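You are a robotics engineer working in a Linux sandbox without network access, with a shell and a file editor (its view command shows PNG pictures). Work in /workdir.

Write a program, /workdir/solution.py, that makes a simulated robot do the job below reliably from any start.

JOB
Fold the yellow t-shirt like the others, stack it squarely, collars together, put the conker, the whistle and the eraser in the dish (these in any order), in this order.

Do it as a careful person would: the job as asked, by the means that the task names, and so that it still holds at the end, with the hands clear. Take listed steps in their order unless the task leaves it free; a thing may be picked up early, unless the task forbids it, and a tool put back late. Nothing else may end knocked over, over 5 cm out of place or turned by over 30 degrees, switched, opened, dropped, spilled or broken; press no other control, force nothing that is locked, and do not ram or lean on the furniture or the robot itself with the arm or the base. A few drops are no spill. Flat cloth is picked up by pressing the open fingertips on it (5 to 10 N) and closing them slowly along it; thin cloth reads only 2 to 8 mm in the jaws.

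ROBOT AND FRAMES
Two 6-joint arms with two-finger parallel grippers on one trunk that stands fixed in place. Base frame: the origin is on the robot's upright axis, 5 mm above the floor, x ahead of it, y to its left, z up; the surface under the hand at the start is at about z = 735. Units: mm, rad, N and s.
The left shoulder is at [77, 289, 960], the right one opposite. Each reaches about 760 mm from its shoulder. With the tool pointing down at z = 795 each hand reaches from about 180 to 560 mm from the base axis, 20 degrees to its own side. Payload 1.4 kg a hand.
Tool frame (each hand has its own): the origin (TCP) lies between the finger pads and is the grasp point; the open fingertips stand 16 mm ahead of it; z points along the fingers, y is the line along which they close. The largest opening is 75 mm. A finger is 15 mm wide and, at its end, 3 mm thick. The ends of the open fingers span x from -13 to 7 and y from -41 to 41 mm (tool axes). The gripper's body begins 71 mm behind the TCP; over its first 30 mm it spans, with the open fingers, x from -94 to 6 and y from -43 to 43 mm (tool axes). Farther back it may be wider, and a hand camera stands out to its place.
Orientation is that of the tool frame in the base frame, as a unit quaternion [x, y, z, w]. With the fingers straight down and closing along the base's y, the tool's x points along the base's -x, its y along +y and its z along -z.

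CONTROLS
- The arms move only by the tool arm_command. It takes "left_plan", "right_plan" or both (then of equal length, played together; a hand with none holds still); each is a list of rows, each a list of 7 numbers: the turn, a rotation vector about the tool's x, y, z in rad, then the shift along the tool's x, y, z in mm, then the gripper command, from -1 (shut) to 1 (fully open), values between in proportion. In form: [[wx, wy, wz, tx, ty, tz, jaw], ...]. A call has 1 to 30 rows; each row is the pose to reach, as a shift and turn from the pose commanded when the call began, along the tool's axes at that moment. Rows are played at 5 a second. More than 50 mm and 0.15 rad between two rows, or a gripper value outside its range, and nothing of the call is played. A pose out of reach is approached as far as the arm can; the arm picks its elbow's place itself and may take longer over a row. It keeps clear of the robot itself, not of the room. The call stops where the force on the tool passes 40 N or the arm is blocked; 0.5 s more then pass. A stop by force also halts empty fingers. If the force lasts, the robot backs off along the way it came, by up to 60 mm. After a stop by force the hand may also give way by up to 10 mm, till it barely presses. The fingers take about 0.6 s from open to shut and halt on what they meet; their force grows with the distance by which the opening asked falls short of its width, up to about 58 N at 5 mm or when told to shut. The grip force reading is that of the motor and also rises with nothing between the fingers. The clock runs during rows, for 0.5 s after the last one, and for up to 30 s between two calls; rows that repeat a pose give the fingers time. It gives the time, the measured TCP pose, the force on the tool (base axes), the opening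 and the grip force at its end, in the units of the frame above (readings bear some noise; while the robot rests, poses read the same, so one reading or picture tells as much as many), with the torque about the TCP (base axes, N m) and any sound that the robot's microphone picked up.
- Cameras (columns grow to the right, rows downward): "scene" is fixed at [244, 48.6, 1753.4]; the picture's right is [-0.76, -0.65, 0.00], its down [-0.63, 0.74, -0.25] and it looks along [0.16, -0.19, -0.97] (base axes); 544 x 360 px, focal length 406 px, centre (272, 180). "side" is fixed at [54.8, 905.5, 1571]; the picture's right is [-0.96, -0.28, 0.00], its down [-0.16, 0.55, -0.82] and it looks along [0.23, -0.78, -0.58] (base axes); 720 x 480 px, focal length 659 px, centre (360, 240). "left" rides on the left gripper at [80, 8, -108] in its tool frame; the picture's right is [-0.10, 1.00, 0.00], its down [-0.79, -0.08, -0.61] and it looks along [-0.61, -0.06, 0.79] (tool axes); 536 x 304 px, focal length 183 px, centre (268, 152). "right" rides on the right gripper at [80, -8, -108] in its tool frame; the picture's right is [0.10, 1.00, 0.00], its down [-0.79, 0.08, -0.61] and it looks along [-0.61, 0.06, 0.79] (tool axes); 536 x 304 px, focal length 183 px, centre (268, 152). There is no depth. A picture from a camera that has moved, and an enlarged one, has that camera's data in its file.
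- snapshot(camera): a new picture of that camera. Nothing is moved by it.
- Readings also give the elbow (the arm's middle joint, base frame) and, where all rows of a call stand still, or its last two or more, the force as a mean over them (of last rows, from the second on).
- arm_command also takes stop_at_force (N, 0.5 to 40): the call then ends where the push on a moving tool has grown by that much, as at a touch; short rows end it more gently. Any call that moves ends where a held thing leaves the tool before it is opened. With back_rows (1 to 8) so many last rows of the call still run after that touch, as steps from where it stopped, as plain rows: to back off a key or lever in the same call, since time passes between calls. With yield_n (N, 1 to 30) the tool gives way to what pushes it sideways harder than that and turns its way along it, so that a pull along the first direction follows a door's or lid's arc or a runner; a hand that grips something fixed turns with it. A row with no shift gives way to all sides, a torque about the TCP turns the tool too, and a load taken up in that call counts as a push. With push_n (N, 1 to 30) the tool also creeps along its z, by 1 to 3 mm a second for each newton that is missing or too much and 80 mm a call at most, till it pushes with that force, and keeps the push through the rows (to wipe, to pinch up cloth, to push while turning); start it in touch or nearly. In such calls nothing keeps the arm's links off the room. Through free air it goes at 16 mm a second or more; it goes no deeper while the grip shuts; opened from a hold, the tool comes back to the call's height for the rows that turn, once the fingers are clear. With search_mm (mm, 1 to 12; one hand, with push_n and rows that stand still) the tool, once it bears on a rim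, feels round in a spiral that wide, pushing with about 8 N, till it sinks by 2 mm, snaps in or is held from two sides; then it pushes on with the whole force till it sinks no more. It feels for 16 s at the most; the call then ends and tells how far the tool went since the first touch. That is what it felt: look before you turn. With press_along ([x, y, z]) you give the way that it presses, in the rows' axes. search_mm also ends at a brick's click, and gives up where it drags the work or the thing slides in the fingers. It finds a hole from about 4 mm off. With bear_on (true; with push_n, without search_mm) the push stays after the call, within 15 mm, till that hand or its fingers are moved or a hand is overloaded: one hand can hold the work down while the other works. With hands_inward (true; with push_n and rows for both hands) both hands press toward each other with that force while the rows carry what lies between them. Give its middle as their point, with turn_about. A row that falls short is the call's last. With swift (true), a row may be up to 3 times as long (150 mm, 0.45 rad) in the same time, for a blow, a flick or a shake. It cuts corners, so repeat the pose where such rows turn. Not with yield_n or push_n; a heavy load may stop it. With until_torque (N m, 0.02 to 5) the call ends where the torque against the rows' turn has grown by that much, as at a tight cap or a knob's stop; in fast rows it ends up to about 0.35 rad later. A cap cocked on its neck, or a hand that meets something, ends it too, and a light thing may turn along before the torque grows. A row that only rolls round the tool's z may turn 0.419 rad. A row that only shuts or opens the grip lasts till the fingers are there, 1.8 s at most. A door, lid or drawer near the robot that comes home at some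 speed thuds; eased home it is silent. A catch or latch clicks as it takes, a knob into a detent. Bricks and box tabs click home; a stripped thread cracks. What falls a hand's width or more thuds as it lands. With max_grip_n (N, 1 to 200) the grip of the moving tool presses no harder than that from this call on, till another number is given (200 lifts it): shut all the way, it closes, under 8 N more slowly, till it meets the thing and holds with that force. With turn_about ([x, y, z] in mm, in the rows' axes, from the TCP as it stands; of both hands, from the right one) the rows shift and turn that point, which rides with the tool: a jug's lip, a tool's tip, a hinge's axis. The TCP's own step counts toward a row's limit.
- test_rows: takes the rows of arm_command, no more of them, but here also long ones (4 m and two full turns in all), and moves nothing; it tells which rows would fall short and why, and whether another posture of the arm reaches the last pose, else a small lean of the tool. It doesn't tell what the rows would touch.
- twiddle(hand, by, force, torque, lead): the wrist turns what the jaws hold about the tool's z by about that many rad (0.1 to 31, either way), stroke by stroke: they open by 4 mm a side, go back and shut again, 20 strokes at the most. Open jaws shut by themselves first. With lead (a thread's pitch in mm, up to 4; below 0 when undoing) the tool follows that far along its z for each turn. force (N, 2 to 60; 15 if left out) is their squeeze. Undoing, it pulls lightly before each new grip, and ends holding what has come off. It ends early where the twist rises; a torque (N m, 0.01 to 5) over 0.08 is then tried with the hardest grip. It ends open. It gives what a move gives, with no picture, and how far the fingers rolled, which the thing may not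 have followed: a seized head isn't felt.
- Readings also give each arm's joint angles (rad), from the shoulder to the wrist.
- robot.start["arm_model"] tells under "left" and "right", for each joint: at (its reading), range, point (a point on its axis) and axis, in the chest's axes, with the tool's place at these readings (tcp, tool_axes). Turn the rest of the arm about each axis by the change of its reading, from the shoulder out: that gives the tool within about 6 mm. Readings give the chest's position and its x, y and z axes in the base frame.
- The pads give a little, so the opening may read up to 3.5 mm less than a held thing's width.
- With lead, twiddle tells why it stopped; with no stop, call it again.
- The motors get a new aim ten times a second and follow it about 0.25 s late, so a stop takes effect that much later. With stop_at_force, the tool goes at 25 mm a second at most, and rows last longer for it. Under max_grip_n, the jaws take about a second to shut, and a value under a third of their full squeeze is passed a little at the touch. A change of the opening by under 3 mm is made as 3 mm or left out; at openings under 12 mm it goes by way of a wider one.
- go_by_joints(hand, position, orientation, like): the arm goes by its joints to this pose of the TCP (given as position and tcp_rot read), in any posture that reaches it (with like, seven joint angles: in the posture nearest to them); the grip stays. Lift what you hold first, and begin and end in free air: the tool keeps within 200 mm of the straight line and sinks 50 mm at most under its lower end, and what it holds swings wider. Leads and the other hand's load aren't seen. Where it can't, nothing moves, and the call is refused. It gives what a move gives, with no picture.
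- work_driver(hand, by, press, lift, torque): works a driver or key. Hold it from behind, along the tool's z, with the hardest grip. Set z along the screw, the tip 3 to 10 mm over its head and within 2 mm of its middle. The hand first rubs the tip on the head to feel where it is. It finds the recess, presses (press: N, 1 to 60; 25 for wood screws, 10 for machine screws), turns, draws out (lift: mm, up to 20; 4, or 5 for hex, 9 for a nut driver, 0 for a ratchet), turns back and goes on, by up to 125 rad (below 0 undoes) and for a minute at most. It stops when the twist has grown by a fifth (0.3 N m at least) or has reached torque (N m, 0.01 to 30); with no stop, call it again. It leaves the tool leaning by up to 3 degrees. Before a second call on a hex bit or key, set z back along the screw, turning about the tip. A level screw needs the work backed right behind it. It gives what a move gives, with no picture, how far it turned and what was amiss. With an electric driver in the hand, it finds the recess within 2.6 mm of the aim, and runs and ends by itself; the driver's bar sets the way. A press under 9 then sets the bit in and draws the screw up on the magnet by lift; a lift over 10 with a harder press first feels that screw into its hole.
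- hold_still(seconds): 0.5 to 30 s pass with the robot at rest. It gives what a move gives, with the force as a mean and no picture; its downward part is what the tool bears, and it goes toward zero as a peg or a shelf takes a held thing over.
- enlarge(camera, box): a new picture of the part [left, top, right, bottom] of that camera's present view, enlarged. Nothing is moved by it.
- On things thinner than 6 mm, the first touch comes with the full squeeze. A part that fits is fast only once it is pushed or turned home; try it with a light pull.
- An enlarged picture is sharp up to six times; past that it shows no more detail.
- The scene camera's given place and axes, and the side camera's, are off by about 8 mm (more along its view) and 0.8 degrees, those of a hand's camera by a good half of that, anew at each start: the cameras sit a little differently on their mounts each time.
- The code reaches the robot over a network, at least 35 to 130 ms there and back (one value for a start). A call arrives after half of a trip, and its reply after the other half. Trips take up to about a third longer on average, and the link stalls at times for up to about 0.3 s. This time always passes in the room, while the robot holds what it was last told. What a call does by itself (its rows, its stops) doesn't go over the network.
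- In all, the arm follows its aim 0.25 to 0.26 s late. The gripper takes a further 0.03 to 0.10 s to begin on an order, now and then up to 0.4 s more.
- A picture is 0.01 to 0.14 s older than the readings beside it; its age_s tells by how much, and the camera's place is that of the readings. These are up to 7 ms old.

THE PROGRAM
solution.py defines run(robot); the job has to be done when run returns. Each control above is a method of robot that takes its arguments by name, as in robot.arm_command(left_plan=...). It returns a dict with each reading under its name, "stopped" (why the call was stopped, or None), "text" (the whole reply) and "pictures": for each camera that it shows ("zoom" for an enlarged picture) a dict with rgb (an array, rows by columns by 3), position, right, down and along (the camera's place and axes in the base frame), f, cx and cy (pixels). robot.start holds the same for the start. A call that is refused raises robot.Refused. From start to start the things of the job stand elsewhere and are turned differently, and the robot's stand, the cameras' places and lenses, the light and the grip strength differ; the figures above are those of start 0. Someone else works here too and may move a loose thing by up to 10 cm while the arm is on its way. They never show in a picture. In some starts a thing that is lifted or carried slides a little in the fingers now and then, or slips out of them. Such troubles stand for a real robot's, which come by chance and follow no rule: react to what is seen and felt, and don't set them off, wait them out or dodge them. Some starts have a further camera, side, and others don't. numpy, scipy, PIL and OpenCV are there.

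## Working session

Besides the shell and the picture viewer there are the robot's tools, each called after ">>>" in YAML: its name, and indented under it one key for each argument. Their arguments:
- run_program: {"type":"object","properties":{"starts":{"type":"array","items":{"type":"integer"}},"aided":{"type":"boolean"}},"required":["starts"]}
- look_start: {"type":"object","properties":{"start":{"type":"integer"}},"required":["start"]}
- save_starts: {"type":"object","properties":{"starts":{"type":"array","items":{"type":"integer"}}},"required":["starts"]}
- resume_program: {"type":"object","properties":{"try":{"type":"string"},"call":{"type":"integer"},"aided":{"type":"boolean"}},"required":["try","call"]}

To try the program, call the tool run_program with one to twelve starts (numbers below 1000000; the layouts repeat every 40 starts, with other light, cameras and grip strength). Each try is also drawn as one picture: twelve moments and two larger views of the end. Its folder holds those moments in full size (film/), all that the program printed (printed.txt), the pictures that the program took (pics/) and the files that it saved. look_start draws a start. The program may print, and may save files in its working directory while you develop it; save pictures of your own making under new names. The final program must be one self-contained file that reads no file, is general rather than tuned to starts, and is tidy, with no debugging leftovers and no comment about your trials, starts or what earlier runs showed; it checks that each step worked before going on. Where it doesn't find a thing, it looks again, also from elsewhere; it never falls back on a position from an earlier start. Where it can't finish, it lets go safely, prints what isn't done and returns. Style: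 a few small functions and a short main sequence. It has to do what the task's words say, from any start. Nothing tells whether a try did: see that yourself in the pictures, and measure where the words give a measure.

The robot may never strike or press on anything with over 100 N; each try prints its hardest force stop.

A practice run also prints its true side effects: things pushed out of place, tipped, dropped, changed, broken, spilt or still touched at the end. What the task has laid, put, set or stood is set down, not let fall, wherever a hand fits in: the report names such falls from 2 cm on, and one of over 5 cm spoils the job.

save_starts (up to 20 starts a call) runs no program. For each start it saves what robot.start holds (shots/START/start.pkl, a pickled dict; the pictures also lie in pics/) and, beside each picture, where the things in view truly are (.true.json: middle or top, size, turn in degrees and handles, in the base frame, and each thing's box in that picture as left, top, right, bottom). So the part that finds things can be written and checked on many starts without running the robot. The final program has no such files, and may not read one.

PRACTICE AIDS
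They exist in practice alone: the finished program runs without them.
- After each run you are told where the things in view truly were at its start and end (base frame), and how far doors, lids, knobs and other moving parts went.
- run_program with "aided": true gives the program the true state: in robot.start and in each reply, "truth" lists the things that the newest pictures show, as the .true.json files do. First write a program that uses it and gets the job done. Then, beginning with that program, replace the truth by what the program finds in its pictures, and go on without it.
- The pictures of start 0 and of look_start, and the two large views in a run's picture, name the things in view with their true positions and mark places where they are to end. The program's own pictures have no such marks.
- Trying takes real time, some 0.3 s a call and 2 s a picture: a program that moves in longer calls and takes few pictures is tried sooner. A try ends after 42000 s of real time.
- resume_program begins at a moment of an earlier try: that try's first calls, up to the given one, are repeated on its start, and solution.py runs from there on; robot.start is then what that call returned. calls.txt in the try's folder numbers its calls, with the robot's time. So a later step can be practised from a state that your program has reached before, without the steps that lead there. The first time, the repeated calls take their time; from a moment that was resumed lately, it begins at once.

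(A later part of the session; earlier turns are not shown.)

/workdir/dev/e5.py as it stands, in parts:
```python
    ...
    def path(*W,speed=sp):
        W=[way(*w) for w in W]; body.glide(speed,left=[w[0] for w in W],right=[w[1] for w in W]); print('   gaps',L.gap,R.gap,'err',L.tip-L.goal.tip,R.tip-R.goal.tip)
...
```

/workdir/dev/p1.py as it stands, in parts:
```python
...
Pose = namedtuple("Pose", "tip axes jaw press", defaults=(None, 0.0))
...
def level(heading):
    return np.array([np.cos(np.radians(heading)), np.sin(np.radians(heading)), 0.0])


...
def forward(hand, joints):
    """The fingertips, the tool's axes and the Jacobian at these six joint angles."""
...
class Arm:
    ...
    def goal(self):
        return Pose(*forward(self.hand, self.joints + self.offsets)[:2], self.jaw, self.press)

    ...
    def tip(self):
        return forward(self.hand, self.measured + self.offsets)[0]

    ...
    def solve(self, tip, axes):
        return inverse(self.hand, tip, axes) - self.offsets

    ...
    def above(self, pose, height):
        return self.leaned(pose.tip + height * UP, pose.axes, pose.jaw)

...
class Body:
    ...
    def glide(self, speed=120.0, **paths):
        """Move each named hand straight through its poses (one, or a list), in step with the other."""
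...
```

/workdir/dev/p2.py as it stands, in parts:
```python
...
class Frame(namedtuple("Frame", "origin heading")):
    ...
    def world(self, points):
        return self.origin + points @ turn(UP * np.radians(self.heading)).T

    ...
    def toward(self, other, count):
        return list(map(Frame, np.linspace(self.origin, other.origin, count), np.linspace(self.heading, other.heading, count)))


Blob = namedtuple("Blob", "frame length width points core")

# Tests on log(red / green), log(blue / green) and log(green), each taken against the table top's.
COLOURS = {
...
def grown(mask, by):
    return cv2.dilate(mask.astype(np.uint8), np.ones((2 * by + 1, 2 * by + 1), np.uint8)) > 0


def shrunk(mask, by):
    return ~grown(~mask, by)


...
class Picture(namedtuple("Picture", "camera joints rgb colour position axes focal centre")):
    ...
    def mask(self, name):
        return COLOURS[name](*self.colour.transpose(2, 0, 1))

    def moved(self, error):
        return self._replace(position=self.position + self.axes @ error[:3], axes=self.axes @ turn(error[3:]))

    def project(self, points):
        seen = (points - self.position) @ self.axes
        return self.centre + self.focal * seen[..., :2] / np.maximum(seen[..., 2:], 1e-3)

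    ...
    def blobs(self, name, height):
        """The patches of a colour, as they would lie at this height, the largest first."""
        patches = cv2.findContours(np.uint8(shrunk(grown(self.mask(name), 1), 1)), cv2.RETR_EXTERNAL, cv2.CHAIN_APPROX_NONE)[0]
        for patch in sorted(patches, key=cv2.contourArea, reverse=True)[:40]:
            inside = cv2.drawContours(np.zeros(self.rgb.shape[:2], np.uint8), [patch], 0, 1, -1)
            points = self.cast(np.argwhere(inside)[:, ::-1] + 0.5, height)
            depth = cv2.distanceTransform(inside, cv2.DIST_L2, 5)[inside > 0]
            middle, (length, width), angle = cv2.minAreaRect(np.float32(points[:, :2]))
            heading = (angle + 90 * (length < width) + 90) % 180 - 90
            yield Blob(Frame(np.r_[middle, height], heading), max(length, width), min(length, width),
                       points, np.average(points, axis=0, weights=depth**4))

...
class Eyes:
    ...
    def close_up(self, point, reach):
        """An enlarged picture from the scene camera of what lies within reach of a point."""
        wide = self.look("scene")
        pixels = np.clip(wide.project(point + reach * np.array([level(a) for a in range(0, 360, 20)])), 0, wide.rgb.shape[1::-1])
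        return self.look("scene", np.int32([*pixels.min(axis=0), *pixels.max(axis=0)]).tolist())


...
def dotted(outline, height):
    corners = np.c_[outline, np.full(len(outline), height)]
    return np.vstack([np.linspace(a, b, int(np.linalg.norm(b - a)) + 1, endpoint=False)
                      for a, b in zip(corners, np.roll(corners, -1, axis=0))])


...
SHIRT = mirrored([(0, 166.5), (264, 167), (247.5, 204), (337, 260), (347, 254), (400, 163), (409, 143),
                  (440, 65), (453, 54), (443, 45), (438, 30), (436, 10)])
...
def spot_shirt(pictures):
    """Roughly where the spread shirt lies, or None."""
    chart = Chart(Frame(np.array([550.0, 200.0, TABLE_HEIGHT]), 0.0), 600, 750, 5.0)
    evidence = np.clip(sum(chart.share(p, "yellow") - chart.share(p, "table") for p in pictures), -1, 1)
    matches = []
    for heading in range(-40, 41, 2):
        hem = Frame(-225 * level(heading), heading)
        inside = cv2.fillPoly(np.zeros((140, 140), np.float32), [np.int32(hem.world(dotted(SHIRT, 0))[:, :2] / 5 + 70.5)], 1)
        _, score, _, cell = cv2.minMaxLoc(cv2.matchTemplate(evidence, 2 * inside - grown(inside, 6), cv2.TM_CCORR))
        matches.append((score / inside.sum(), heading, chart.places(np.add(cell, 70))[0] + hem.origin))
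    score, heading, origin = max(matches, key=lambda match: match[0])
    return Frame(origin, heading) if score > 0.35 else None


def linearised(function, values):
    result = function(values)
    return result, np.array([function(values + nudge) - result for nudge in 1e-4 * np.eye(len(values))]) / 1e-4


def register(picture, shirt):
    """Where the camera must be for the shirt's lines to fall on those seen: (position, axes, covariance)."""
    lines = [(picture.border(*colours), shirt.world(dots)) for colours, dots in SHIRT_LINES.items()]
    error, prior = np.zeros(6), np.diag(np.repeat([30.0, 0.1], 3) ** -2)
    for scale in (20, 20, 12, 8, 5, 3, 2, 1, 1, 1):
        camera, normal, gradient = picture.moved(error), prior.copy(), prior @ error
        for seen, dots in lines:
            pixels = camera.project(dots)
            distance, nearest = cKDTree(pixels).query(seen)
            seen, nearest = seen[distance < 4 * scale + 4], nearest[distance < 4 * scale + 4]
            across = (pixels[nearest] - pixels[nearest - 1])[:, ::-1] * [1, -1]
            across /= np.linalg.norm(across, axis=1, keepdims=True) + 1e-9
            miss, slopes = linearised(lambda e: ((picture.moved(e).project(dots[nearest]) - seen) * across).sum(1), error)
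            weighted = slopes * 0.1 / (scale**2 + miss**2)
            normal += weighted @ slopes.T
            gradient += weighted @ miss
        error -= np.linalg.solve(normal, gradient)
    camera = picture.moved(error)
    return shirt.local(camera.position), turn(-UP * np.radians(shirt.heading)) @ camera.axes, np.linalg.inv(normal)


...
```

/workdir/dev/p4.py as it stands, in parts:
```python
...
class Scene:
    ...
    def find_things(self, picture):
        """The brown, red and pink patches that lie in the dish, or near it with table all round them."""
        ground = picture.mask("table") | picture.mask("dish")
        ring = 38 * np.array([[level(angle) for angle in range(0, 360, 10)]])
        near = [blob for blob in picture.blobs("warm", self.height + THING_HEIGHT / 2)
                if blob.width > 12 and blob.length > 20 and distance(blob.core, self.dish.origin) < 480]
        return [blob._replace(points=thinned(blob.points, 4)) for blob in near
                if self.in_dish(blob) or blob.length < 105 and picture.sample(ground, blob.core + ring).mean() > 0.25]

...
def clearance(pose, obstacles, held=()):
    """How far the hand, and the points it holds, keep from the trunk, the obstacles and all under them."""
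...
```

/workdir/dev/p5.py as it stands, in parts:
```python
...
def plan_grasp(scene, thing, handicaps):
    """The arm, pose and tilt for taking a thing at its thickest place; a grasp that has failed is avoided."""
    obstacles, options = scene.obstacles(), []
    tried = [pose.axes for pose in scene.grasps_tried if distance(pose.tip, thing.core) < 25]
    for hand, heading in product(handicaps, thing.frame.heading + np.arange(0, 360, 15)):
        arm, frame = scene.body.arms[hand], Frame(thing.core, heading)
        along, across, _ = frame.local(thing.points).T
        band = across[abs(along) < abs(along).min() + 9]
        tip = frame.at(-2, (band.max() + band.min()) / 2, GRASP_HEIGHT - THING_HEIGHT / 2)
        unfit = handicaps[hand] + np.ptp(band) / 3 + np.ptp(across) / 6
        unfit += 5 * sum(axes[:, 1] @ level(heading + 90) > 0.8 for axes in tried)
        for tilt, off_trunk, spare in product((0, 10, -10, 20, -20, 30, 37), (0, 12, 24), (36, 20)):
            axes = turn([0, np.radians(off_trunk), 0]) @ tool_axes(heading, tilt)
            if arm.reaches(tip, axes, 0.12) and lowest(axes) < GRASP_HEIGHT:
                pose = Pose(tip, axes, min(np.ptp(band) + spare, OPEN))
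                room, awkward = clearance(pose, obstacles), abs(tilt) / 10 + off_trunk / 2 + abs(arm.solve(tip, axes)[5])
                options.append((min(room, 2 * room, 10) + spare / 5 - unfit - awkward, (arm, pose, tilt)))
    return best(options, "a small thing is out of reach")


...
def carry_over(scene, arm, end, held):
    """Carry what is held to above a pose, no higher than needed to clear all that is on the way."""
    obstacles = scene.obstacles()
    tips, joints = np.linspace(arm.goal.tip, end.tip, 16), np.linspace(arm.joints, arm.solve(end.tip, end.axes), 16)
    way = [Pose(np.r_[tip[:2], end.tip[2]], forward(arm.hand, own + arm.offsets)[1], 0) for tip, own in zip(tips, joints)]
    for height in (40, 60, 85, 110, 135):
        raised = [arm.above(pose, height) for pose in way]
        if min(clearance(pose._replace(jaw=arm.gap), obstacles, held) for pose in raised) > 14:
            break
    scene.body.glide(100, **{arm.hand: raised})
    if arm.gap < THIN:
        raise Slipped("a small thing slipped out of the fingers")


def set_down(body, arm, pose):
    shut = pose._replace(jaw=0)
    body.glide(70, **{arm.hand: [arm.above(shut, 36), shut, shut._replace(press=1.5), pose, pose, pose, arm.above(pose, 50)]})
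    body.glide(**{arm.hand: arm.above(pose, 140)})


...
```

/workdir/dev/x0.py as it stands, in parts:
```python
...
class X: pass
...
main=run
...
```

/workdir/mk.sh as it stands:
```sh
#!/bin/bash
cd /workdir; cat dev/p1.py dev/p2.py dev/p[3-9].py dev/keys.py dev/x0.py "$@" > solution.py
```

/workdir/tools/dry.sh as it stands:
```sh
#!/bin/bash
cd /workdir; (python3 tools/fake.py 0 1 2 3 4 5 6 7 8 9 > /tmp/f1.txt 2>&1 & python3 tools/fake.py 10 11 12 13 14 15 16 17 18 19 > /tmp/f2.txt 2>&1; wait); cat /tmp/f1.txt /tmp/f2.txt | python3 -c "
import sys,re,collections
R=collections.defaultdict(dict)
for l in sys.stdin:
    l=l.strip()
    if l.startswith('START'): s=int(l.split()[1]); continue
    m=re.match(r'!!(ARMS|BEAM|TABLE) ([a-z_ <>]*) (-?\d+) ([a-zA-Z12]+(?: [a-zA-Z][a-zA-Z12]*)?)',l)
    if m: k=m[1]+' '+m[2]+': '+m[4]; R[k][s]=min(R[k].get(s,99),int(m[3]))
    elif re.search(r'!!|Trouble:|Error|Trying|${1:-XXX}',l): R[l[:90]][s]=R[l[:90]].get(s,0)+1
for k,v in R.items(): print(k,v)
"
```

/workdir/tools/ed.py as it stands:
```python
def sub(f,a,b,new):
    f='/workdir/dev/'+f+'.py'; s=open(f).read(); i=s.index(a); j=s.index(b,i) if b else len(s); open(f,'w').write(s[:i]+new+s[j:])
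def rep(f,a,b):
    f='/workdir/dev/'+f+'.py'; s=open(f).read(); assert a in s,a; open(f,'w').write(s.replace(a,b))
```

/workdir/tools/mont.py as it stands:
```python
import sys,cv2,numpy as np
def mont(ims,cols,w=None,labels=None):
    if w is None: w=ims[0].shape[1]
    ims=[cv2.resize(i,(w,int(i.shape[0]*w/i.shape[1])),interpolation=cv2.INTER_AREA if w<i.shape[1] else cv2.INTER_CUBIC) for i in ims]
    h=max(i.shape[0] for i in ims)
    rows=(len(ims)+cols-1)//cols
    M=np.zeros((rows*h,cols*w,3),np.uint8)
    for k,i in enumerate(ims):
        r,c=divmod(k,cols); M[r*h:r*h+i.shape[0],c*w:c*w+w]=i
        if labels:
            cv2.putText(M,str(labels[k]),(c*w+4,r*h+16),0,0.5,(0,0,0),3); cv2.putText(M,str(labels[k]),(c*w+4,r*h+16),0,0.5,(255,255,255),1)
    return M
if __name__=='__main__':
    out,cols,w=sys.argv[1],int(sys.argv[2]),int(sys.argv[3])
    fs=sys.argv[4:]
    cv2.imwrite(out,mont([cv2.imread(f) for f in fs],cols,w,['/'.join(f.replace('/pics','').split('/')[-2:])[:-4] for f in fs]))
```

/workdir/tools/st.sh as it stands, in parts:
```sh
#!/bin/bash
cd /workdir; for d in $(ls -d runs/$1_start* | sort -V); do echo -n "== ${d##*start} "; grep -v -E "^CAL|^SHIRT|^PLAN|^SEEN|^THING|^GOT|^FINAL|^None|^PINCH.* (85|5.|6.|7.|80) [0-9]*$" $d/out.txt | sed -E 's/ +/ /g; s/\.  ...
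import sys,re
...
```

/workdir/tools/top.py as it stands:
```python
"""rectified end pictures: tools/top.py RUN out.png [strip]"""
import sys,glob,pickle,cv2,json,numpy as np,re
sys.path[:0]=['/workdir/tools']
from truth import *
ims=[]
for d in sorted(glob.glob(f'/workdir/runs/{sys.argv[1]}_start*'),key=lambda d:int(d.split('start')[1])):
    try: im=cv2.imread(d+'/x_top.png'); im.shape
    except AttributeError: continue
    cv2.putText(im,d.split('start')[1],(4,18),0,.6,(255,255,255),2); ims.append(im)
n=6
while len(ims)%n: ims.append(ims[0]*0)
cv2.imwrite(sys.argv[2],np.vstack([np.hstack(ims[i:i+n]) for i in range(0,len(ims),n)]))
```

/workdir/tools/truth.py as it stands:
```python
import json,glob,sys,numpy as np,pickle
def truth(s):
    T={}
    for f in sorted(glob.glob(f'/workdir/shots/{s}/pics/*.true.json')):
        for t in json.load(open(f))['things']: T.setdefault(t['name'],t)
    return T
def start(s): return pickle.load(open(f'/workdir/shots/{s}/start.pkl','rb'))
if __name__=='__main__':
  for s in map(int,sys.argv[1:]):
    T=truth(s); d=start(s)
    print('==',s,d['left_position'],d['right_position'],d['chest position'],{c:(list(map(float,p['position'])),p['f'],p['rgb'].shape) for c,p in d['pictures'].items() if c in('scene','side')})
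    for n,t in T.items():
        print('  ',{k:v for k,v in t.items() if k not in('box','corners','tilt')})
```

```bash
cd /workdir && python3 - <<'E'
import sys; sys.path.insert(0,'tools')
from ed import *
rep('p2','''        return list(map(Frame, np.linspace(self.origin, other.origin, count), np.linspace(self.heading, other.heading, count)))''',
'''        """Evenly spaced frames from this one to the other."""
        return list(map(Frame, *(np.linspace(first, last, count) for first, last in zip(self, other))))''')
rep('p2','''        patches = cv2.findContours(np.uint8(shrunk(grown(self.mask(name), 1), 1)), cv2.RETR_EXTERNAL, cv2.CHAIN_APPROX_NONE)[0]''',
'''        mask = np.uint8(shrunk(grown(self.mask(name), 1), 1))
        patches, _ = cv2.findContours(mask, cv2.RETR_EXTERNAL, cv2.CHAIN_APPROX_NONE)''')
rep('p2','''        pixels = np.clip(wide.project(point + reach * np.array([level(a) for a in range(0, 360, 20)])), 0, wide.rgb.shape[1::-1])''',
'''        pixels = np.clip(wide.project(point + reach * RING), 0, wide.rgb.shape[1::-1])''')
rep('p2','''Blob = namedtuple("Blob", "frame length width points core")
''','''Blob = namedtuple("Blob", "frame length width points core")
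RING = np.array([level(heading) for heading in range(0, 360, 10)])
''')
rep('p4','''        ring = 38 * np.array([[level(angle) for angle in range(0, 360, 10)]])
''','''        ring = 38 * RING[None]
''')
rep('p2','''        inside = cv2.fillPoly(np.zeros((140, 140), np.float32), [np.int32(hem.world(dotted(SHIRT, 0))[:, :2] / 5 + 70.5)], 1)''',
'''        outline = np.int32(hem.world(dotted(SHIRT, 0))[:, :2] / chart.step + 70.5)
        inside = cv2.fillPoly(np.zeros((140, 140), np.float32), [outline], 1)''')
rep('p2','''            miss, slopes = linearised(lambda e: ((picture.moved(e).project(dots[nearest]) - seen) * across).sum(1), error)''',
'''            matched = dots[nearest]
            miss, slopes = linearised(lambda e: ((picture.moved(e).project(matched) - seen) * across).sum(1), error)''')
rep('p2','''            distance, nearest = cKDTree(pixels).query(seen)
            seen, nearest = seen[distance < 4 * scale + 4], nearest[distance < 4 * scale + 4]''','''            apart, nearest = cKDTree(pixels).query(seen)
            seen, nearest = seen[apart < 4 * scale + 4], nearest[apart < 4 * scale + 4]''')
rep('p5','''                room, awkward = clearance(pose, obstacles), abs(tilt) / 10 + off_trunk / 2 + abs(arm.solve(tip, axes)[5])
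''','''                room = clearance(pose, obstacles)
                awkward = abs(tilt) / 10 + off_trunk / 2 + abs(arm.solve(tip, axes)[5])
''')
rep('p5','''    tips, joints = np.linspace(arm.goal.tip, end.tip, 16), np.linspace(arm.joints, arm.solve(end.tip, end.axes), 16)
    way = [Pose(np.r_[tip[:2], end.tip[2]], forward(arm.hand, own + arm.offsets)[1], 0) for tip, own in zip(tips, joints)]
''','''    tips = np.linspace(np.r_[arm.goal.tip[:2], end.tip[2]], end.tip, 16)
    joints = np.linspace(arm.joints, arm.solve(end.tip, end.axes), 16) + arm.offsets
    way = [Pose(tip, forward(arm.hand, own)[1], 0) for tip, own in zip(tips, joints)]
''')
rep('p5','''    body.glide(70, **{arm.hand: [arm.above(shut, 36), shut, shut._replace(press=1.5), pose, pose, pose, arm.above(pose, 50)]})
''','''    path = [arm.above(shut, 36), shut, shut._replace(press=1.5), pose, pose, pose, arm.above(pose, 50)]
    body.glide(70, **{arm.hand: path})
''')
E
cat > dev/e14.py <<'E'

def experiment(robot):
    if X.id in(129,127) or X.fake and X.id%3==0:
        real=take; X.k=0
        def forced(scene,thing,h):
            if h['left']: X.k+=1
            return real(scene,thing,{'left':0} if X.k==3 else h)
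        globals()['take']=forced
    main(robot)
E
./mk.sh dev/e14.py; tools/dry.sh "Not done"
```

```text
Not done: putting the conker, the whistle and the eraser in the dish; not all of them are  {0: 1, 3: 1, 12: 1, 18: 1}
```

>>> run_program:
  starts: [58,59,129,127,126,130,121,134,137,124,135,132]
  aided: true

```text
start 58: the program ran to its end; ended at 309 s after 164 calls; force stops 0; side effects: none; picture: runs/023_start58/film.png
truly, at the start (base frame, mm): yellow t-shirt middle [419.0, 311.0, 752.0], its own corners (two of the hem, then the upper outer ends) [[181.0, 467.0, 751.0], [195.0, 135.0, 752.0], [545.0, 64.0, 753.0], [523.0, 568.0, 753.0]], the middle of its top edge [622.0, 320.0, 751.0], 100% lying open; conker middle [285.0, -82.0, 762.0], turned 136.0 degrees; finds dish top [278.0, -229.0, 754.0], turned -84.0 degrees; whistle middle [286.0, -4.0, 759.0], turned -149.0 degrees; eraser middle [205.0, -26.0, 758.0], turned -75.0 degrees; dish middle [278.0, -229.0, 764.0], turned -84.0 degrees; folded green t-shirt middle [473.0, -147.0, 802.0], turned -83.0 degrees; folded white t-shirt middle [480.0, -152.0, 780.0], turned -82.0 degrees; folded blue t-shirt middle [483.0, -148.0, 760.0], turned -85.0 degrees
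truly, at the end (base frame, mm): yellow t-shirt middle [472.0, -145.0, 824.0], its own corners (two of the hem, then the upper outer ends) [[559.0, -85.0, 813.0], [578.0, -145.0, 813.0], [518.0, -88.0, 813.0], [499.0, -177.0, 821.0]], the middle of its top edge [568.0, -118.0, 815.0], 26% lying open; conker middle [274.0, -204.0, 766.0], turned 66.0 degrees; finds dish top [279.0, -229.0, 754.0], turned -85.0 degrees; whistle middle [294.0, -245.0, 763.0], turned -52.0 degrees; eraser middle [264.0, -244.0, 762.0], turned -89.0 degrees

start 59: the program ran to its end; ended at 383 s after 203 calls; force stops 0; side effects: none; picture: runs/023_start59/film.png
truly, at the start (base frame, mm): yellow t-shirt middle [485.0, 421.0, 747.0], its own corners (two of the hem, then the upper outer ends) [[239.0, 567.0, 747.0], [269.0, 235.0, 747.0], [621.0, 180.0, 748.0], [577.0, 683.0, 748.0]], the middle of its top edge [687.0, 439.0, 746.0], 100% lying open; conker middle [344.0, -21.0, 757.0], turned -56.0 degrees; finds dish top [390.0, -130.0, 749.0], turned -81.0 degrees; whistle middle [446.0, 136.0, 754.0], turned -85.0 degrees; eraser middle [344.0, 141.0, 753.0], turned 152.0 degrees; dish middle [390.0, -130.0, 759.0], turned -81.0 degrees; folded green t-shirt middle [595.0, -10.0, 797.0], turned -79.0 degrees; folded white t-shirt middle [602.0, -12.0, 776.0], turned -78.0 degrees; folded blue t-shirt middle [607.0, -7.0, 755.0], turned -81.0 degrees
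truly, at the end (base frame, mm): yellow t-shirt middle [590.0, -14.0, 819.0], its own corners (two of the hem, then the upper outer ends) [[681.0, 24.0, 809.0], [686.0, 1.0, 808.0], [601.0, 53.0, 808.0], [628.0, -53.0, 816.0]], the middle of its top edge [701.0, 1.0, 815.0], 26% lying open; conker middle [381.0, -108.0, 761.0], turned 141.0 degrees; finds dish top [388.0, -136.0, 749.0], turned -81.0 degrees; whistle middle [365.0, -163.0, 758.0], turned -62.0 degrees; eraser middle [401.0, -156.0, 757.0], turned 112.0 degrees

start 129: the program ran to its end; ended at 303 s after 175 calls; force stops 0; side effects: none; picture: runs/023_start129/film.png
truly, at the start (base frame, mm): yellow t-shirt middle [470.0, 291.0, 734.0], its own corners (two of the hem, then the upper outer ends) [[251.0, 475.0, 734.0], [226.0, 143.0, 734.0], [564.0, 31.0, 735.0], [603.0, 534.0, 735.0]], the middle of its top edge [672.0, 276.0, 734.0], 100% lying open; conker middle [294.0, -64.0, 744.0], turned 30.0 degrees; finds dish top [290.0, -250.0, 736.0], turned 77.0 degrees; whistle middle [286.0, -1.0, 741.0], turned 174.0 degrees; eraser middle [355.0, 2.0, 740.0], turned -31.0 degrees; dish middle [290.0, -250.0, 746.0], turned 77.0 degrees; folded green t-shirt middle [509.0, -185.0, 784.0], turned -91.0 degrees; folded white t-shirt middle [514.0, -191.0, 763.0], turned -90.0 degrees; folded blue t-shirt middle [518.0, -187.0, 742.0], turned -92.0 degrees
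truly, at the end (base frame, mm): yellow t-shirt middle [504.0, -180.0, 807.0], its own corners (two of the hem, then the upper outer ends) [[608.0, -156.0, 796.0], [610.0, -186.0, 796.0], [535.0, -114.0, 795.0], [529.0, -227.0, 805.0]], the middle of its top edge [608.0, -186.0, 809.0], 25% lying open; conker middle [297.0, -220.0, 748.0], turned 16.0 degrees; finds dish top [290.0, -250.0, 736.0], turned 77.0 degrees; whistle middle [265.0, -264.0, 745.0], turned -102.0 degrees; eraser middle [299.0, -273.0, 744.0], turned -117.0 degrees

start 127: the program ran to its end; ended at 310 s after 165 calls; force stops 0; side effects: none; picture: runs/023_start127/film.png
truly, at the start (base frame, mm): yellow t-shirt middle [592.0, 191.0, 734.0], its own corners (two of the hem, then the upper outer ends) [[381.0, 383.0, 734.0], [342.0, 53.0, 734.0], [676.0, -73.0, 735.0], [735.0, 428.0, 735.0]], the middle of its top edge [793.0, 167.0, 734.0], 100% lying open; conker middle [335.0, -158.0, 744.0], turned 176.0 degrees; finds dish top [379.0, -309.0, 736.0], turned -93.0 degrees; whistle middle [349.0, -57.0, 741.0], turned -10.0 degrees; eraser middle [424.0, -48.0, 740.0], turned -29.0 degrees; dish middle [379.0, -309.0, 746.0], turned -93.0 degrees; folded green t-shirt middle [582.0, -209.0, 784.0], turned -91.0 degrees; folded white t-shirt middle [588.0, -214.0, 763.0], turned -90.0 degrees; folded blue t-shirt middle [592.0, -210.0, 742.0], turned -92.0 degrees
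truly, at the end (base frame, mm): yellow t-shirt middle [570.0, -213.0, 808.0], its own corners (two of the hem, then the upper outer ends) [[670.0, -194.0, 796.0], [650.0, -211.0, 796.0], [598.0, -163.0, 796.0], [587.0, -247.0, 809.0]], the middle of its top edge [664.0, -198.0, 801.0], 27% lying open; conker middle [377.0, -274.0, 748.0], turned -64.0 degrees; finds dish top [379.0, -309.0, 736.0], turned -93.0 degrees; whistle middle [393.0, -330.0, 745.0], turned 96.0 degrees; eraser middle [353.0, -333.0, 744.0], turned 87.0 degrees

start 126: the program ran to its end; ended at 435 s after 233 calls; force stops 0; side effects: none; picture: runs/023_start126/film.png
truly, at the start (base frame, mm): yellow t-shirt middle [518.0, 432.0, 744.0], its own corners (two of the hem, then the upper outer ends) [[278.0, 587.0, 743.0], [295.0, 254.0, 744.0], [645.0, 186.0, 744.0], [620.0, 690.0, 744.0]], the middle of its top edge [720.0, 443.0, 743.0], 100% lying open; conker middle [421.0, 157.0, 753.0], turned -109.0 degrees; finds dish top [386.0, -63.0, 745.0], turned -81.0 degrees; whistle middle [494.0, 158.0, 750.0], turned 3.0 degrees; eraser middle [293.0, 208.0, 749.0], turned -80.0 degrees; dish middle [386.0, -63.0, 755.0], turned -81.0 degrees; folded green t-shirt middle [595.0, -19.0, 793.0], turned -85.0 degrees; folded white t-shirt middle [599.0, -26.0, 772.0], turned -84.0 degrees; folded blue t-shirt middle [604.0, -21.0, 751.0], turned -86.0 degrees
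truly, at the end (base frame, mm): yellow t-shirt middle [587.0, -26.0, 816.0], its own corners (two of the hem, then the upper outer ends) [[672.0, 24.0, 813.0], [702.0, -49.0, 805.0], [622.0, 25.0, 805.0], [601.0, -64.0, 814.0]], the middle of its top edge [681.0, -11.0, 811.0], 27% lying open; conker middle [376.0, -38.0, 757.0], turned -7.0 degrees; finds dish top [386.0, -63.0, 745.0], turned -81.0 degrees; whistle middle [409.0, -26.0, 763.0], turned 26.0 degrees; eraser middle [374.0, -95.0, 753.0], turned 99.0 degrees

start 130: the program ran to its end; ended at 372 s after 190 calls; force stops 0; side effects: none; picture: runs/023_start130/film.png
truly, at the start (base frame, mm): yellow t-shirt middle [576.0, 249.0, 750.0], its own corners (two of the hem, then the upper outer ends) [[356.0, 430.0, 750.0], [334.0, 98.0, 750.0], [674.0, -10.0, 751.0], [707.0, 493.0, 751.0]], the middle of its top edge [778.0, 236.0, 750.0], 100% lying open; conker middle [404.0, -177.0, 760.0], turned -95.0 degrees; finds dish top [411.0, -279.0, 752.0], turned -85.0 degrees; whistle middle [463.0, -173.0, 757.0], turned -173.0 degrees; eraser middle [400.0, -95.0, 756.0], turned -64.0 degrees; dish middle [411.0, -279.0, 762.0], turned -85.0 degrees; folded green t-shirt middle [632.0, -210.0, 800.0], turned -83.0 degrees; folded white t-shirt middle [639.0, -211.0, 779.0], turned -82.0 degrees; folded blue t-shirt middle [644.0, -206.0, 758.0], turned -85.0 degrees
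truly, at the end (base frame, mm): yellow t-shirt middle [626.0, -213.0, 823.0], its own corners (two of the hem, then the upper outer ends) [[719.0, -162.0, 815.0], [738.0, -206.0, 812.0], [648.0, -142.0, 811.0], [641.0, -254.0, 822.0]], the middle of its top edge [729.0, -207.0, 827.0], 25% lying open; conker middle [400.0, -246.0, 764.0], turned -82.0 degrees; finds dish top [408.0, -280.0, 752.0], turned -86.0 degrees; whistle middle [379.0, -298.0, 761.0], turned -63.0 degrees; eraser middle [430.0, -289.0, 760.0], turned 72.0 degrees

start 121: the program ran to its end; ended at 365 s after 187 calls; force stops 0; side effects: none; picture: runs/023_start121/film.png
truly, at the start (base frame, mm): yellow t-shirt middle [618.0, 228.0, 736.0], its own corners (two of the hem, then the upper outer ends) [[405.0, 417.0, 736.0], [371.0, 86.0, 736.0], [707.0, -35.0, 737.0], [758.0, 468.0, 737.0]], the middle of its top edge [820.0, 207.0, 736.0], 100% lying open; conker middle [363.0, -63.0, 746.0], turned 159.0 degrees; finds dish top [397.0, -254.0, 738.0], turned -97.0 degrees; whistle middle [442.0, -121.0, 743.0], turned -68.0 degrees; eraser middle [435.0, -34.0, 742.0], turned -79.0 degrees; dish middle [397.0, -254.0, 748.0], turned -97.0 degrees; folded green t-shirt middle [633.0, -180.0, 786.0], turned -91.0 degrees; folded white t-shirt middle [639.0, -186.0, 765.0], turned -90.0 degrees; folded blue t-shirt middle [642.0, -182.0, 744.0], turned -93.0 degrees
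truly, at the end (base frame, mm): yellow t-shirt middle [638.0, -186.0, 811.0], its own corners (two of the hem, then the upper outer ends) [[734.0, -160.0, 798.0], [755.0, -224.0, 797.0], [669.0, -138.0, 797.0], [645.0, -222.0, 805.0]], the middle of its top edge [730.0, -186.0, 811.0], 26% lying open; conker middle [399.0, -225.0, 750.0], turned -165.0 degrees; finds dish top [397.0, -254.0, 738.0], turned -97.0 degrees; whistle middle [403.0, -283.0, 747.0], turned 84.0 degrees; eraser middle [369.0, -274.0, 746.0], turned -82.0 degrees

start 134: the program ran to its end; ended at 272 s after 151 calls; force stops 0; side effects: none; picture: runs/023_start134/film.png
truly, at the start (base frame, mm): yellow t-shirt middle [479.0, 170.0, 741.0], its own corners (two of the hem, then the upper outer ends) [[277.0, 372.0, 740.0], [223.0, 44.0, 741.0], [551.0, -97.0, 742.0], [633.0, 401.0, 742.0]], the middle of its top edge [679.0, 137.0, 740.0], 100% lying open; conker middle [304.0, -75.0, 751.0], turned -6.0 degrees; finds dish top [268.0, -314.0, 743.0], turned -96.0 degrees; whistle middle [381.0, -30.0, 748.0], turned -143.0 degrees; eraser middle [391.0, -100.0, 747.0], turned -112.0 degrees; folded green t-shirt middle [471.0, -276.0, 791.0], turned -90.0 degrees; dish middle [268.0, -314.0, 753.0], turned -96.0 degrees; folded white t-shirt middle [478.0, -278.0, 769.0], turned -89.0 degrees; folded blue t-shirt middle [483.0, -274.0, 749.0], turned -91.0 degrees
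truly, at the end (base frame, mm): yellow t-shirt middle [466.0, -280.0, 813.0], its own corners (two of the hem, then the upper outer ends) [[562.0, -248.0, 802.0], [565.0, -281.0, 802.0], [492.0, -220.0, 802.0], [491.0, -325.0, 810.0]], the middle of its top edge [570.0, -283.0, 806.0], 26% lying open; conker middle [266.0, -281.0, 755.0], turned 162.0 degrees; finds dish top [268.0, -314.0, 743.0], turned -96.0 degrees; whistle middle [247.0, -331.0, 752.0], turned 119.0 degrees; eraser middle [278.0, -336.0, 751.0], turned 70.0 degrees; dish middle [268.0, -314.0, 753.0], turned -96.0 degrees

start 137: the program ran to its end; ended at 282 s after 154 calls; force stops 0; side effects: none; picture: runs/023_start137/film.png
truly, at the start (base frame, mm): yellow t-shirt middle [526.0, 224.0, 734.0], its own corners (two of the hem, then the upper outer ends) [[321.0, 422.0, 733.0], [272.0, 93.0, 734.0], [603.0, -43.0, 734.0], [676.0, 457.0, 734.0]], the middle of its top edge [727.0, 194.0, 733.0], 100% lying open; conker middle [272.0, -166.0, 743.0], turned 15.0 degrees; finds dish top [291.0, -278.0, 735.0], turned -97.0 degrees; whistle middle [270.0, 17.0, 740.0], turned -132.0 degrees; eraser middle [419.0, 24.0, 739.0], turned -77.0 degrees; dish middle [291.0, -278.0, 745.0], turned -97.0 degrees; folded green t-shirt middle [511.0, -208.0, 783.0], turned -89.0 degrees; folded white t-shirt middle [517.0, -210.0, 762.0], turned -88.0 degrees; folded blue t-shirt middle [522.0, -206.0, 741.0], turned -91.0 degrees
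truly, at the end (base frame, mm): yellow t-shirt middle [510.0, -213.0, 807.0], its own corners (two of the hem, then the upper outer ends) [[603.0, -191.0, 795.0], [610.0, -236.0, 795.0], [548.0, -170.0, 795.0], [513.0, -255.0, 808.0]], the middle of its top edge [613.0, -206.0, 797.0], 26% lying open; conker middle [292.0, -251.0, 747.0], turned 5.0 degrees; finds dish top [289.0, -278.0, 735.0], turned -97.0 degrees; whistle middle [265.0, -298.0, 744.0], turned -87.0 degrees; eraser middle [304.0, -302.0, 743.0], turned 99.0 degrees

start 124: the program ran to its end; ended at 333 s after 183 calls; force stops 0; side effects: none; picture: runs/023_start124/film.png
truly, at the start (base frame, mm): yellow t-shirt middle [546.0, 333.0, 741.0], its own corners (two of the hem, then the upper outer ends) [[325.0, 514.0, 740.0], [304.0, 182.0, 741.0], [645.0, 74.0, 741.0], [677.0, 578.0, 741.0]], the middle of its top edge [748.0, 320.0, 740.0], 100% lying open; conker middle [417.0, 73.0, 750.0], turned -129.0 degrees; finds dish top [341.0, -154.0, 742.0], turned -88.0 degrees; whistle middle [371.0, -31.0, 747.0], turned -123.0 degrees; eraser middle [297.0, -43.0, 746.0], turned -108.0 degrees; dish middle [341.0, -154.0, 752.0], turned -88.0 degrees; folded green t-shirt middle [574.0, -101.0, 790.0], turned -92.0 degrees; folded white t-shirt middle [577.0, -109.0, 769.0], turned -91.0 degrees; folded blue t-shirt middle [583.0, -105.0, 748.0], turned -94.0 degrees
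truly, at the end (base frame, mm): yellow t-shirt middle [563.0, -105.0, 815.0], its own corners (two of the hem, then the upper outer ends) [[658.0, -86.0, 802.0], [646.0, -102.0, 802.0], [578.0, -47.0, 802.0], [587.0, -142.0, 811.0]], the middle of its top edge [666.0, -98.0, 805.0], 27% lying open; conker middle [330.0, -125.0, 754.0], turned -153.0 degrees; finds dish top [339.0, -154.0, 742.0], turned -86.0 degrees; whistle middle [350.0, -179.0, 751.0], turned -80.0 degrees; eraser middle [316.0, -181.0, 750.0], turned 93.0 degrees

start 135: the program ran to its end; ended at 361 s after 192 calls; force stops 0; side effects: none; picture: runs/023_start135/film.png
truly, at the start (base frame, mm): yellow t-shirt middle [551.0, 352.0, 734.0], its own corners (two of the hem, then the upper outer ends) [[341.0, 545.0, 734.0], [301.0, 215.0, 734.0], [634.0, 88.0, 735.0], [695.0, 589.0, 735.0]], the middle of its top edge [752.0, 328.0, 733.0], 100% lying open; conker middle [408.0, 102.0, 744.0], turned -139.0 degrees; finds dish top [352.0, -157.0, 736.0], turned -74.0 degrees; whistle middle [413.0, 29.0, 741.0], turned 35.0 degrees; eraser middle [336.0, 129.0, 740.0], turned 33.0 degrees; dish middle [352.0, -157.0, 746.0], turned -74.0 degrees; folded green t-shirt middle [580.0, -106.0, 784.0], turned -94.0 degrees
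truly, at the end (base frame, mm): yellow t-shirt middle [572.0, -105.0, 806.0], its own corners (two of the hem, then the upper outer ends) [[683.0, -46.0, 796.0], [663.0, -117.0, 795.0], [603.0, -57.0, 795.0], [597.0, -142.0, 804.0]], the middle of its top edge [680.0, -108.0, 799.0], 28% lying open; conker middle [340.0, -128.0, 748.0], turned 36.0 degrees; finds dish top [350.0, -157.0, 736.0], turned -74.0 degrees; whistle middle [328.0, -184.0, 745.0], turned 105.0 degrees; eraser middle [371.0, -184.0, 744.0], turned -62.0 degrees

start 132: the program ran to its end; ended at 258 s after 144 calls; force stops 0; side effects: none; picture: runs/023_start132/film.png
truly, at the start (base frame, mm): yellow t-shirt middle [483.0, 201.0, 738.0], its own corners (two of the hem, then the upper outer ends) [[271.0, 393.0, 738.0], [234.0, 62.0, 738.0], [569.0, -62.0, 739.0], [625.0, 439.0, 739.0]], the middle of its top edge [684.0, 179.0, 738.0], 100% lying open; conker middle [401.0, -21.0, 748.0], turned 74.0 degrees; finds dish top [280.0, -260.0, 740.0], turned -102.0 degrees; whistle middle [245.0, -112.0, 745.0], turned -158.0 degrees; eraser middle [286.0, -17.0, 744.0], turned 10.0 degrees; dish middle [280.0, -260.0, 750.0], turned -102.0 degrees; folded green t-shirt middle [493.0, -196.0, 788.0], turned -83.0 degrees; folded white t-shirt middle [500.0, -197.0, 767.0], turned -82.0 degrees; folded blue t-shirt middle [505.0, -190.0, 746.0], turned -85.0 degrees
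truly, at the end (base frame, mm): yellow t-shirt middle [488.0, -196.0, 811.0], its own corners (two of the hem, then the upper outer ends) [[572.0, -140.0, 805.0], [591.0, -201.0, 800.0], [513.0, -126.0, 799.0], [505.0, -238.0, 809.0]], the middle of its top edge [592.0, -195.0, 807.0], 25% lying open; conker middle [283.0, -229.0, 752.0], turned 158.0 degrees; finds dish top [280.0, -261.0, 740.0], turned -102.0 degrees; whistle middle [287.0, -282.0, 749.0], turned -69.0 degrees; eraser middle [250.0, -279.0, 748.0], turned -87.0 degrees
```

```bash
cd /workdir && for s in 126 130 121 58; do echo "== $s"; grep -v -E "^SHIRT|^PINCH|^HOLD|^CAL" runs/023_start$s/out.txt | sed -E 's/ +/ /g' | cut -c1-100 | tr '\n' '|'; echo; done; grep -E "Trying|Not done" runs/023*/out.txt | cut -c1-150 | uniq -c; python3 tools/corn.py 023 | cut -c1-200 | head -12; python3 tools/top.py 023 view/a.png;  python3 tools/mont.py view/b.png 6 300 $(ls runs/023*/x_dish_scene.png | sort -V)
```

```text
== 126
PLAN [500. 129.] -90 rS 615 block 3 places 6|THING l [284. 208.] 47 23 [ 2. -4.] h 101 -10|GOT 19.2 [-1. 3. 2.]|THING l [413. 158.] 30 29 [ 1. -4.] h 47 0|GOT 31.4 [1. 1. 2.]|THING l [495. 162.] 49 25 [ 1. -4.] h 4 0|GOT 20.2 [ 2. -1. 2.]|SEEN shirt s 2.6 [213. -23.] 0|SEEN shirt l 2.9 [227. -0.] 0|SEEN half s 2.5 [328. 81.] -1|SEEN half l 2.8 [340. 85.] 0|FINAL [-108. -99.] [110. 88.] [219. 187.]|THING r [387. 48.] 29 29 [-4. 3.] h 6 20|GOT 31.4 [ 0. -1. 2.]|SEEN dish r 2.8 [0. 5.] 1|THING l [335. 43.] 50 49 [ 16. -16.] h -83 0|GOT 19.8 [-1. -0. 1.]|SEEN dish l 3.4 [-0. -2.] 0|THING r [311. 121.] 46 22 [-2. -2.] h 97 0|GOT 19.2 [-1. 2. 1.]|SEEN dish r 3.3 [-0. 3.] 1|
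== 130
PLAN [550. 29.] -80 rS 590 block 0 places 42|SEEN shirt s 3.0 [231. -4.] 0|SEEN shirt l 2.9 [229. 3.] -1|SEEN half s 2.7 [335. 82.] -3|SEEN half l 2.7 [334. 84.] 0|WAY [149. -67.]|FINAL [-108. -90.] [112. 94.] [221. 184.]|Trying again, as a small thing is no longer where it was|Trying again, as a small thing is no longer where it was|THING r [397. -98.] 47 23 [ 2. -2.] h 100 0|GOT 19.2 [-3. 1. 2.]|SEEN dish r 2.3 [7. 3.] 2|THING r [ 452. -181.] 54 27 [2. 2.] h -33 30|GOT 19.8 [ 3. -1. 1.]|SEEN dish r 3.2 [8. 1.] 0|THING r [ 365. -134.] 30 30 [1. 2.] h -79 0|GOT 31.5 [-2. -2. 4.]|SEEN dish r 2.6 [-1. 3.] 1|
== 121
PLAN [530. 59.] -90 rS 591 block 0 places 46|SEEN shirt s 3.1 [226. -7.] 0|SEEN shirt l 3.2 [230. 1.] 0|SEEN half s 2.6 [334. 75.] -1|SEEN half l 2.7 [338. 84.] 0|FINAL [-101. -99.] [125. 94.] [227. 193.]|THING r [ 446. -125.] 53 26 [-3. 1.] h -71 30|GOT 19.9 [-1. -3. 3.]|SEEN dish r 2.8 [-10. 7.] -2|THING r [361. -60.] 30 29 [-1. 0.] h 47 0|GOT 31.5 [4. 1. 3.]|SEEN dish r 1.8 [-10. 2.] -1|THING r [433. -29.] 45 24 [-1. 5.] h -63 20|GOT 0.0 [ 2. -2. 2.]|Trying again, as the fingers missed a small thing|THING r [ 393. -115.] 46 25 [-3. 3.] h -83 0|GOT 18.9 [ 2. -2. 0.]|SEEN dish r 3.1 [-1. 5.] -1|
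== 58
PLAN [500. 89.] -90 rS 587 block 0 places 46|SEEN shirt l 3.7 [237. 1.] 1|SEEN half s 2.3 [330. 81.] -1|SEEN half l 2.4 [340. 83.] -1|FINAL [-105. -87.] [121. 108.] [226. 195.]|Trying again, as a small thing is no longer where it was|THING r [199. -23.] 47 25 [ 3. -5.] h 95 20|GOT 21.1 [-0. 4. -2.]|SEEN dish r 3.1 [7. 0.] 0|THING r [275. -9.] 51 24 [-8. 0.] h 31 -10|GOT 19.8 [ 3. -1. 3.]|SEEN dish r 2.4 [7. 1.] -1|THING r [325. -19.] 28 27 [-1. 4.] h 169 -10|GOT 31.7 [-1. 2. 2.]|SEEN dish r 2.8 [ 7. -2.] 0|
      1 runs/023_start121/out.txt:Trying again, as the fingers missed a small thing
      1 runs/023_start124/out.txt:Trying again, as a small thing is no longer where it was
      1 runs/023_start129/out.txt:Trying again, as a small thing is no longer where it was
      2 runs/023_start130/out.txt:Trying again, as a small thing is no longer where it was
      1 runs/023_start58/out.txt:Trying again, as a small thing is no longer where it was
      1 runs/023_start59/out.txt:Trying again, as a small thing is no longer where it was
58 [[-203,135,42],[-195,-26,32],[8,-33,26],[-21,155,24]] neck [-2, 68] mid [-100, 53] top 46 0.26 FINAL [-105 -87] [121 108] [226 195]
59 [[-98,82,26],[-102,-77,22],[100,-92,12],[93,83,12]] neck [106, -9] mid [-6, -3] top 42 0.26 FINAL [-107 -90] [118 91] [225 180]
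121 [[-90,81,28],[-90,-84,12],[120,-91,4],[104,80,6]] neck [97, -4] mid [5, -6] top 38 0.26 FINAL [-101 -99] [125 94] [227 193]
124 [[-95,81,16],[-93,-101,8],[104,-82,10],[88,84,0]] neck [92, 6] mid [-11, -4] top 36 0.27 FINAL [-116 -100] [118 89] [234 189]
126 [[-107,81,32],[-101,-90,24],[107,-95,14],[90,86,6]] neck [86, 0] mid [-9, -6] top 44 0.27 FINAL [-108 -99] [110 88] [219 187]
127 [[-107,77,18],[-91,-102,6],[101,-78,12],[94,76,2]] neck [82, 12] mid [-12, -4] top 36 0.27 FINAL [-125 -99] [111 96] [236 195]
129 [[-95,-70,6],[99,-85,10],[91,87,14],[-100,87,16]] neck [99, 1] mid [-5, 5] top 34 0.25 FINAL [-108 -85] [117 92] [225 177]
130 [[-103,79,36],[-86,-80,28],[102,-88,28],[80,85,30]] neck [97, -9] mid [-6, -2] top 54 0.25 FINAL [-108 -90] [112 94] [221 184]
132 [[-94,86,26],[-99,-74,8],[95,-94,6],[88,92,4]] neck [98, -11] mid [-5, 1] top 30 0.25 FINAL [-107 -91] [116 92] [223 183]
134 [[-106,73,16],[-102,-79,24],[102,-92,22],[90,83,14]] neck [99, -7] mid [-5, -4] top 40 0.26 FINAL [-105 -91] [115 95] [220 186]
135 [[-104,85,24],[-105,-94,8],[98,-90,2],[93,100,2]] neck [100, 5] mid [-8, 0] top 26 0.28 FINAL [-113 -95] [118 96] [232 192]
137 [[-136,93,6],[-124,-85,-4],[50,-97,-6],[47,80,0]] neck [53, 4] mid [-50, -1] top 28 0.26 FINAL [-103 -98] [120 91] [224 189]
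```

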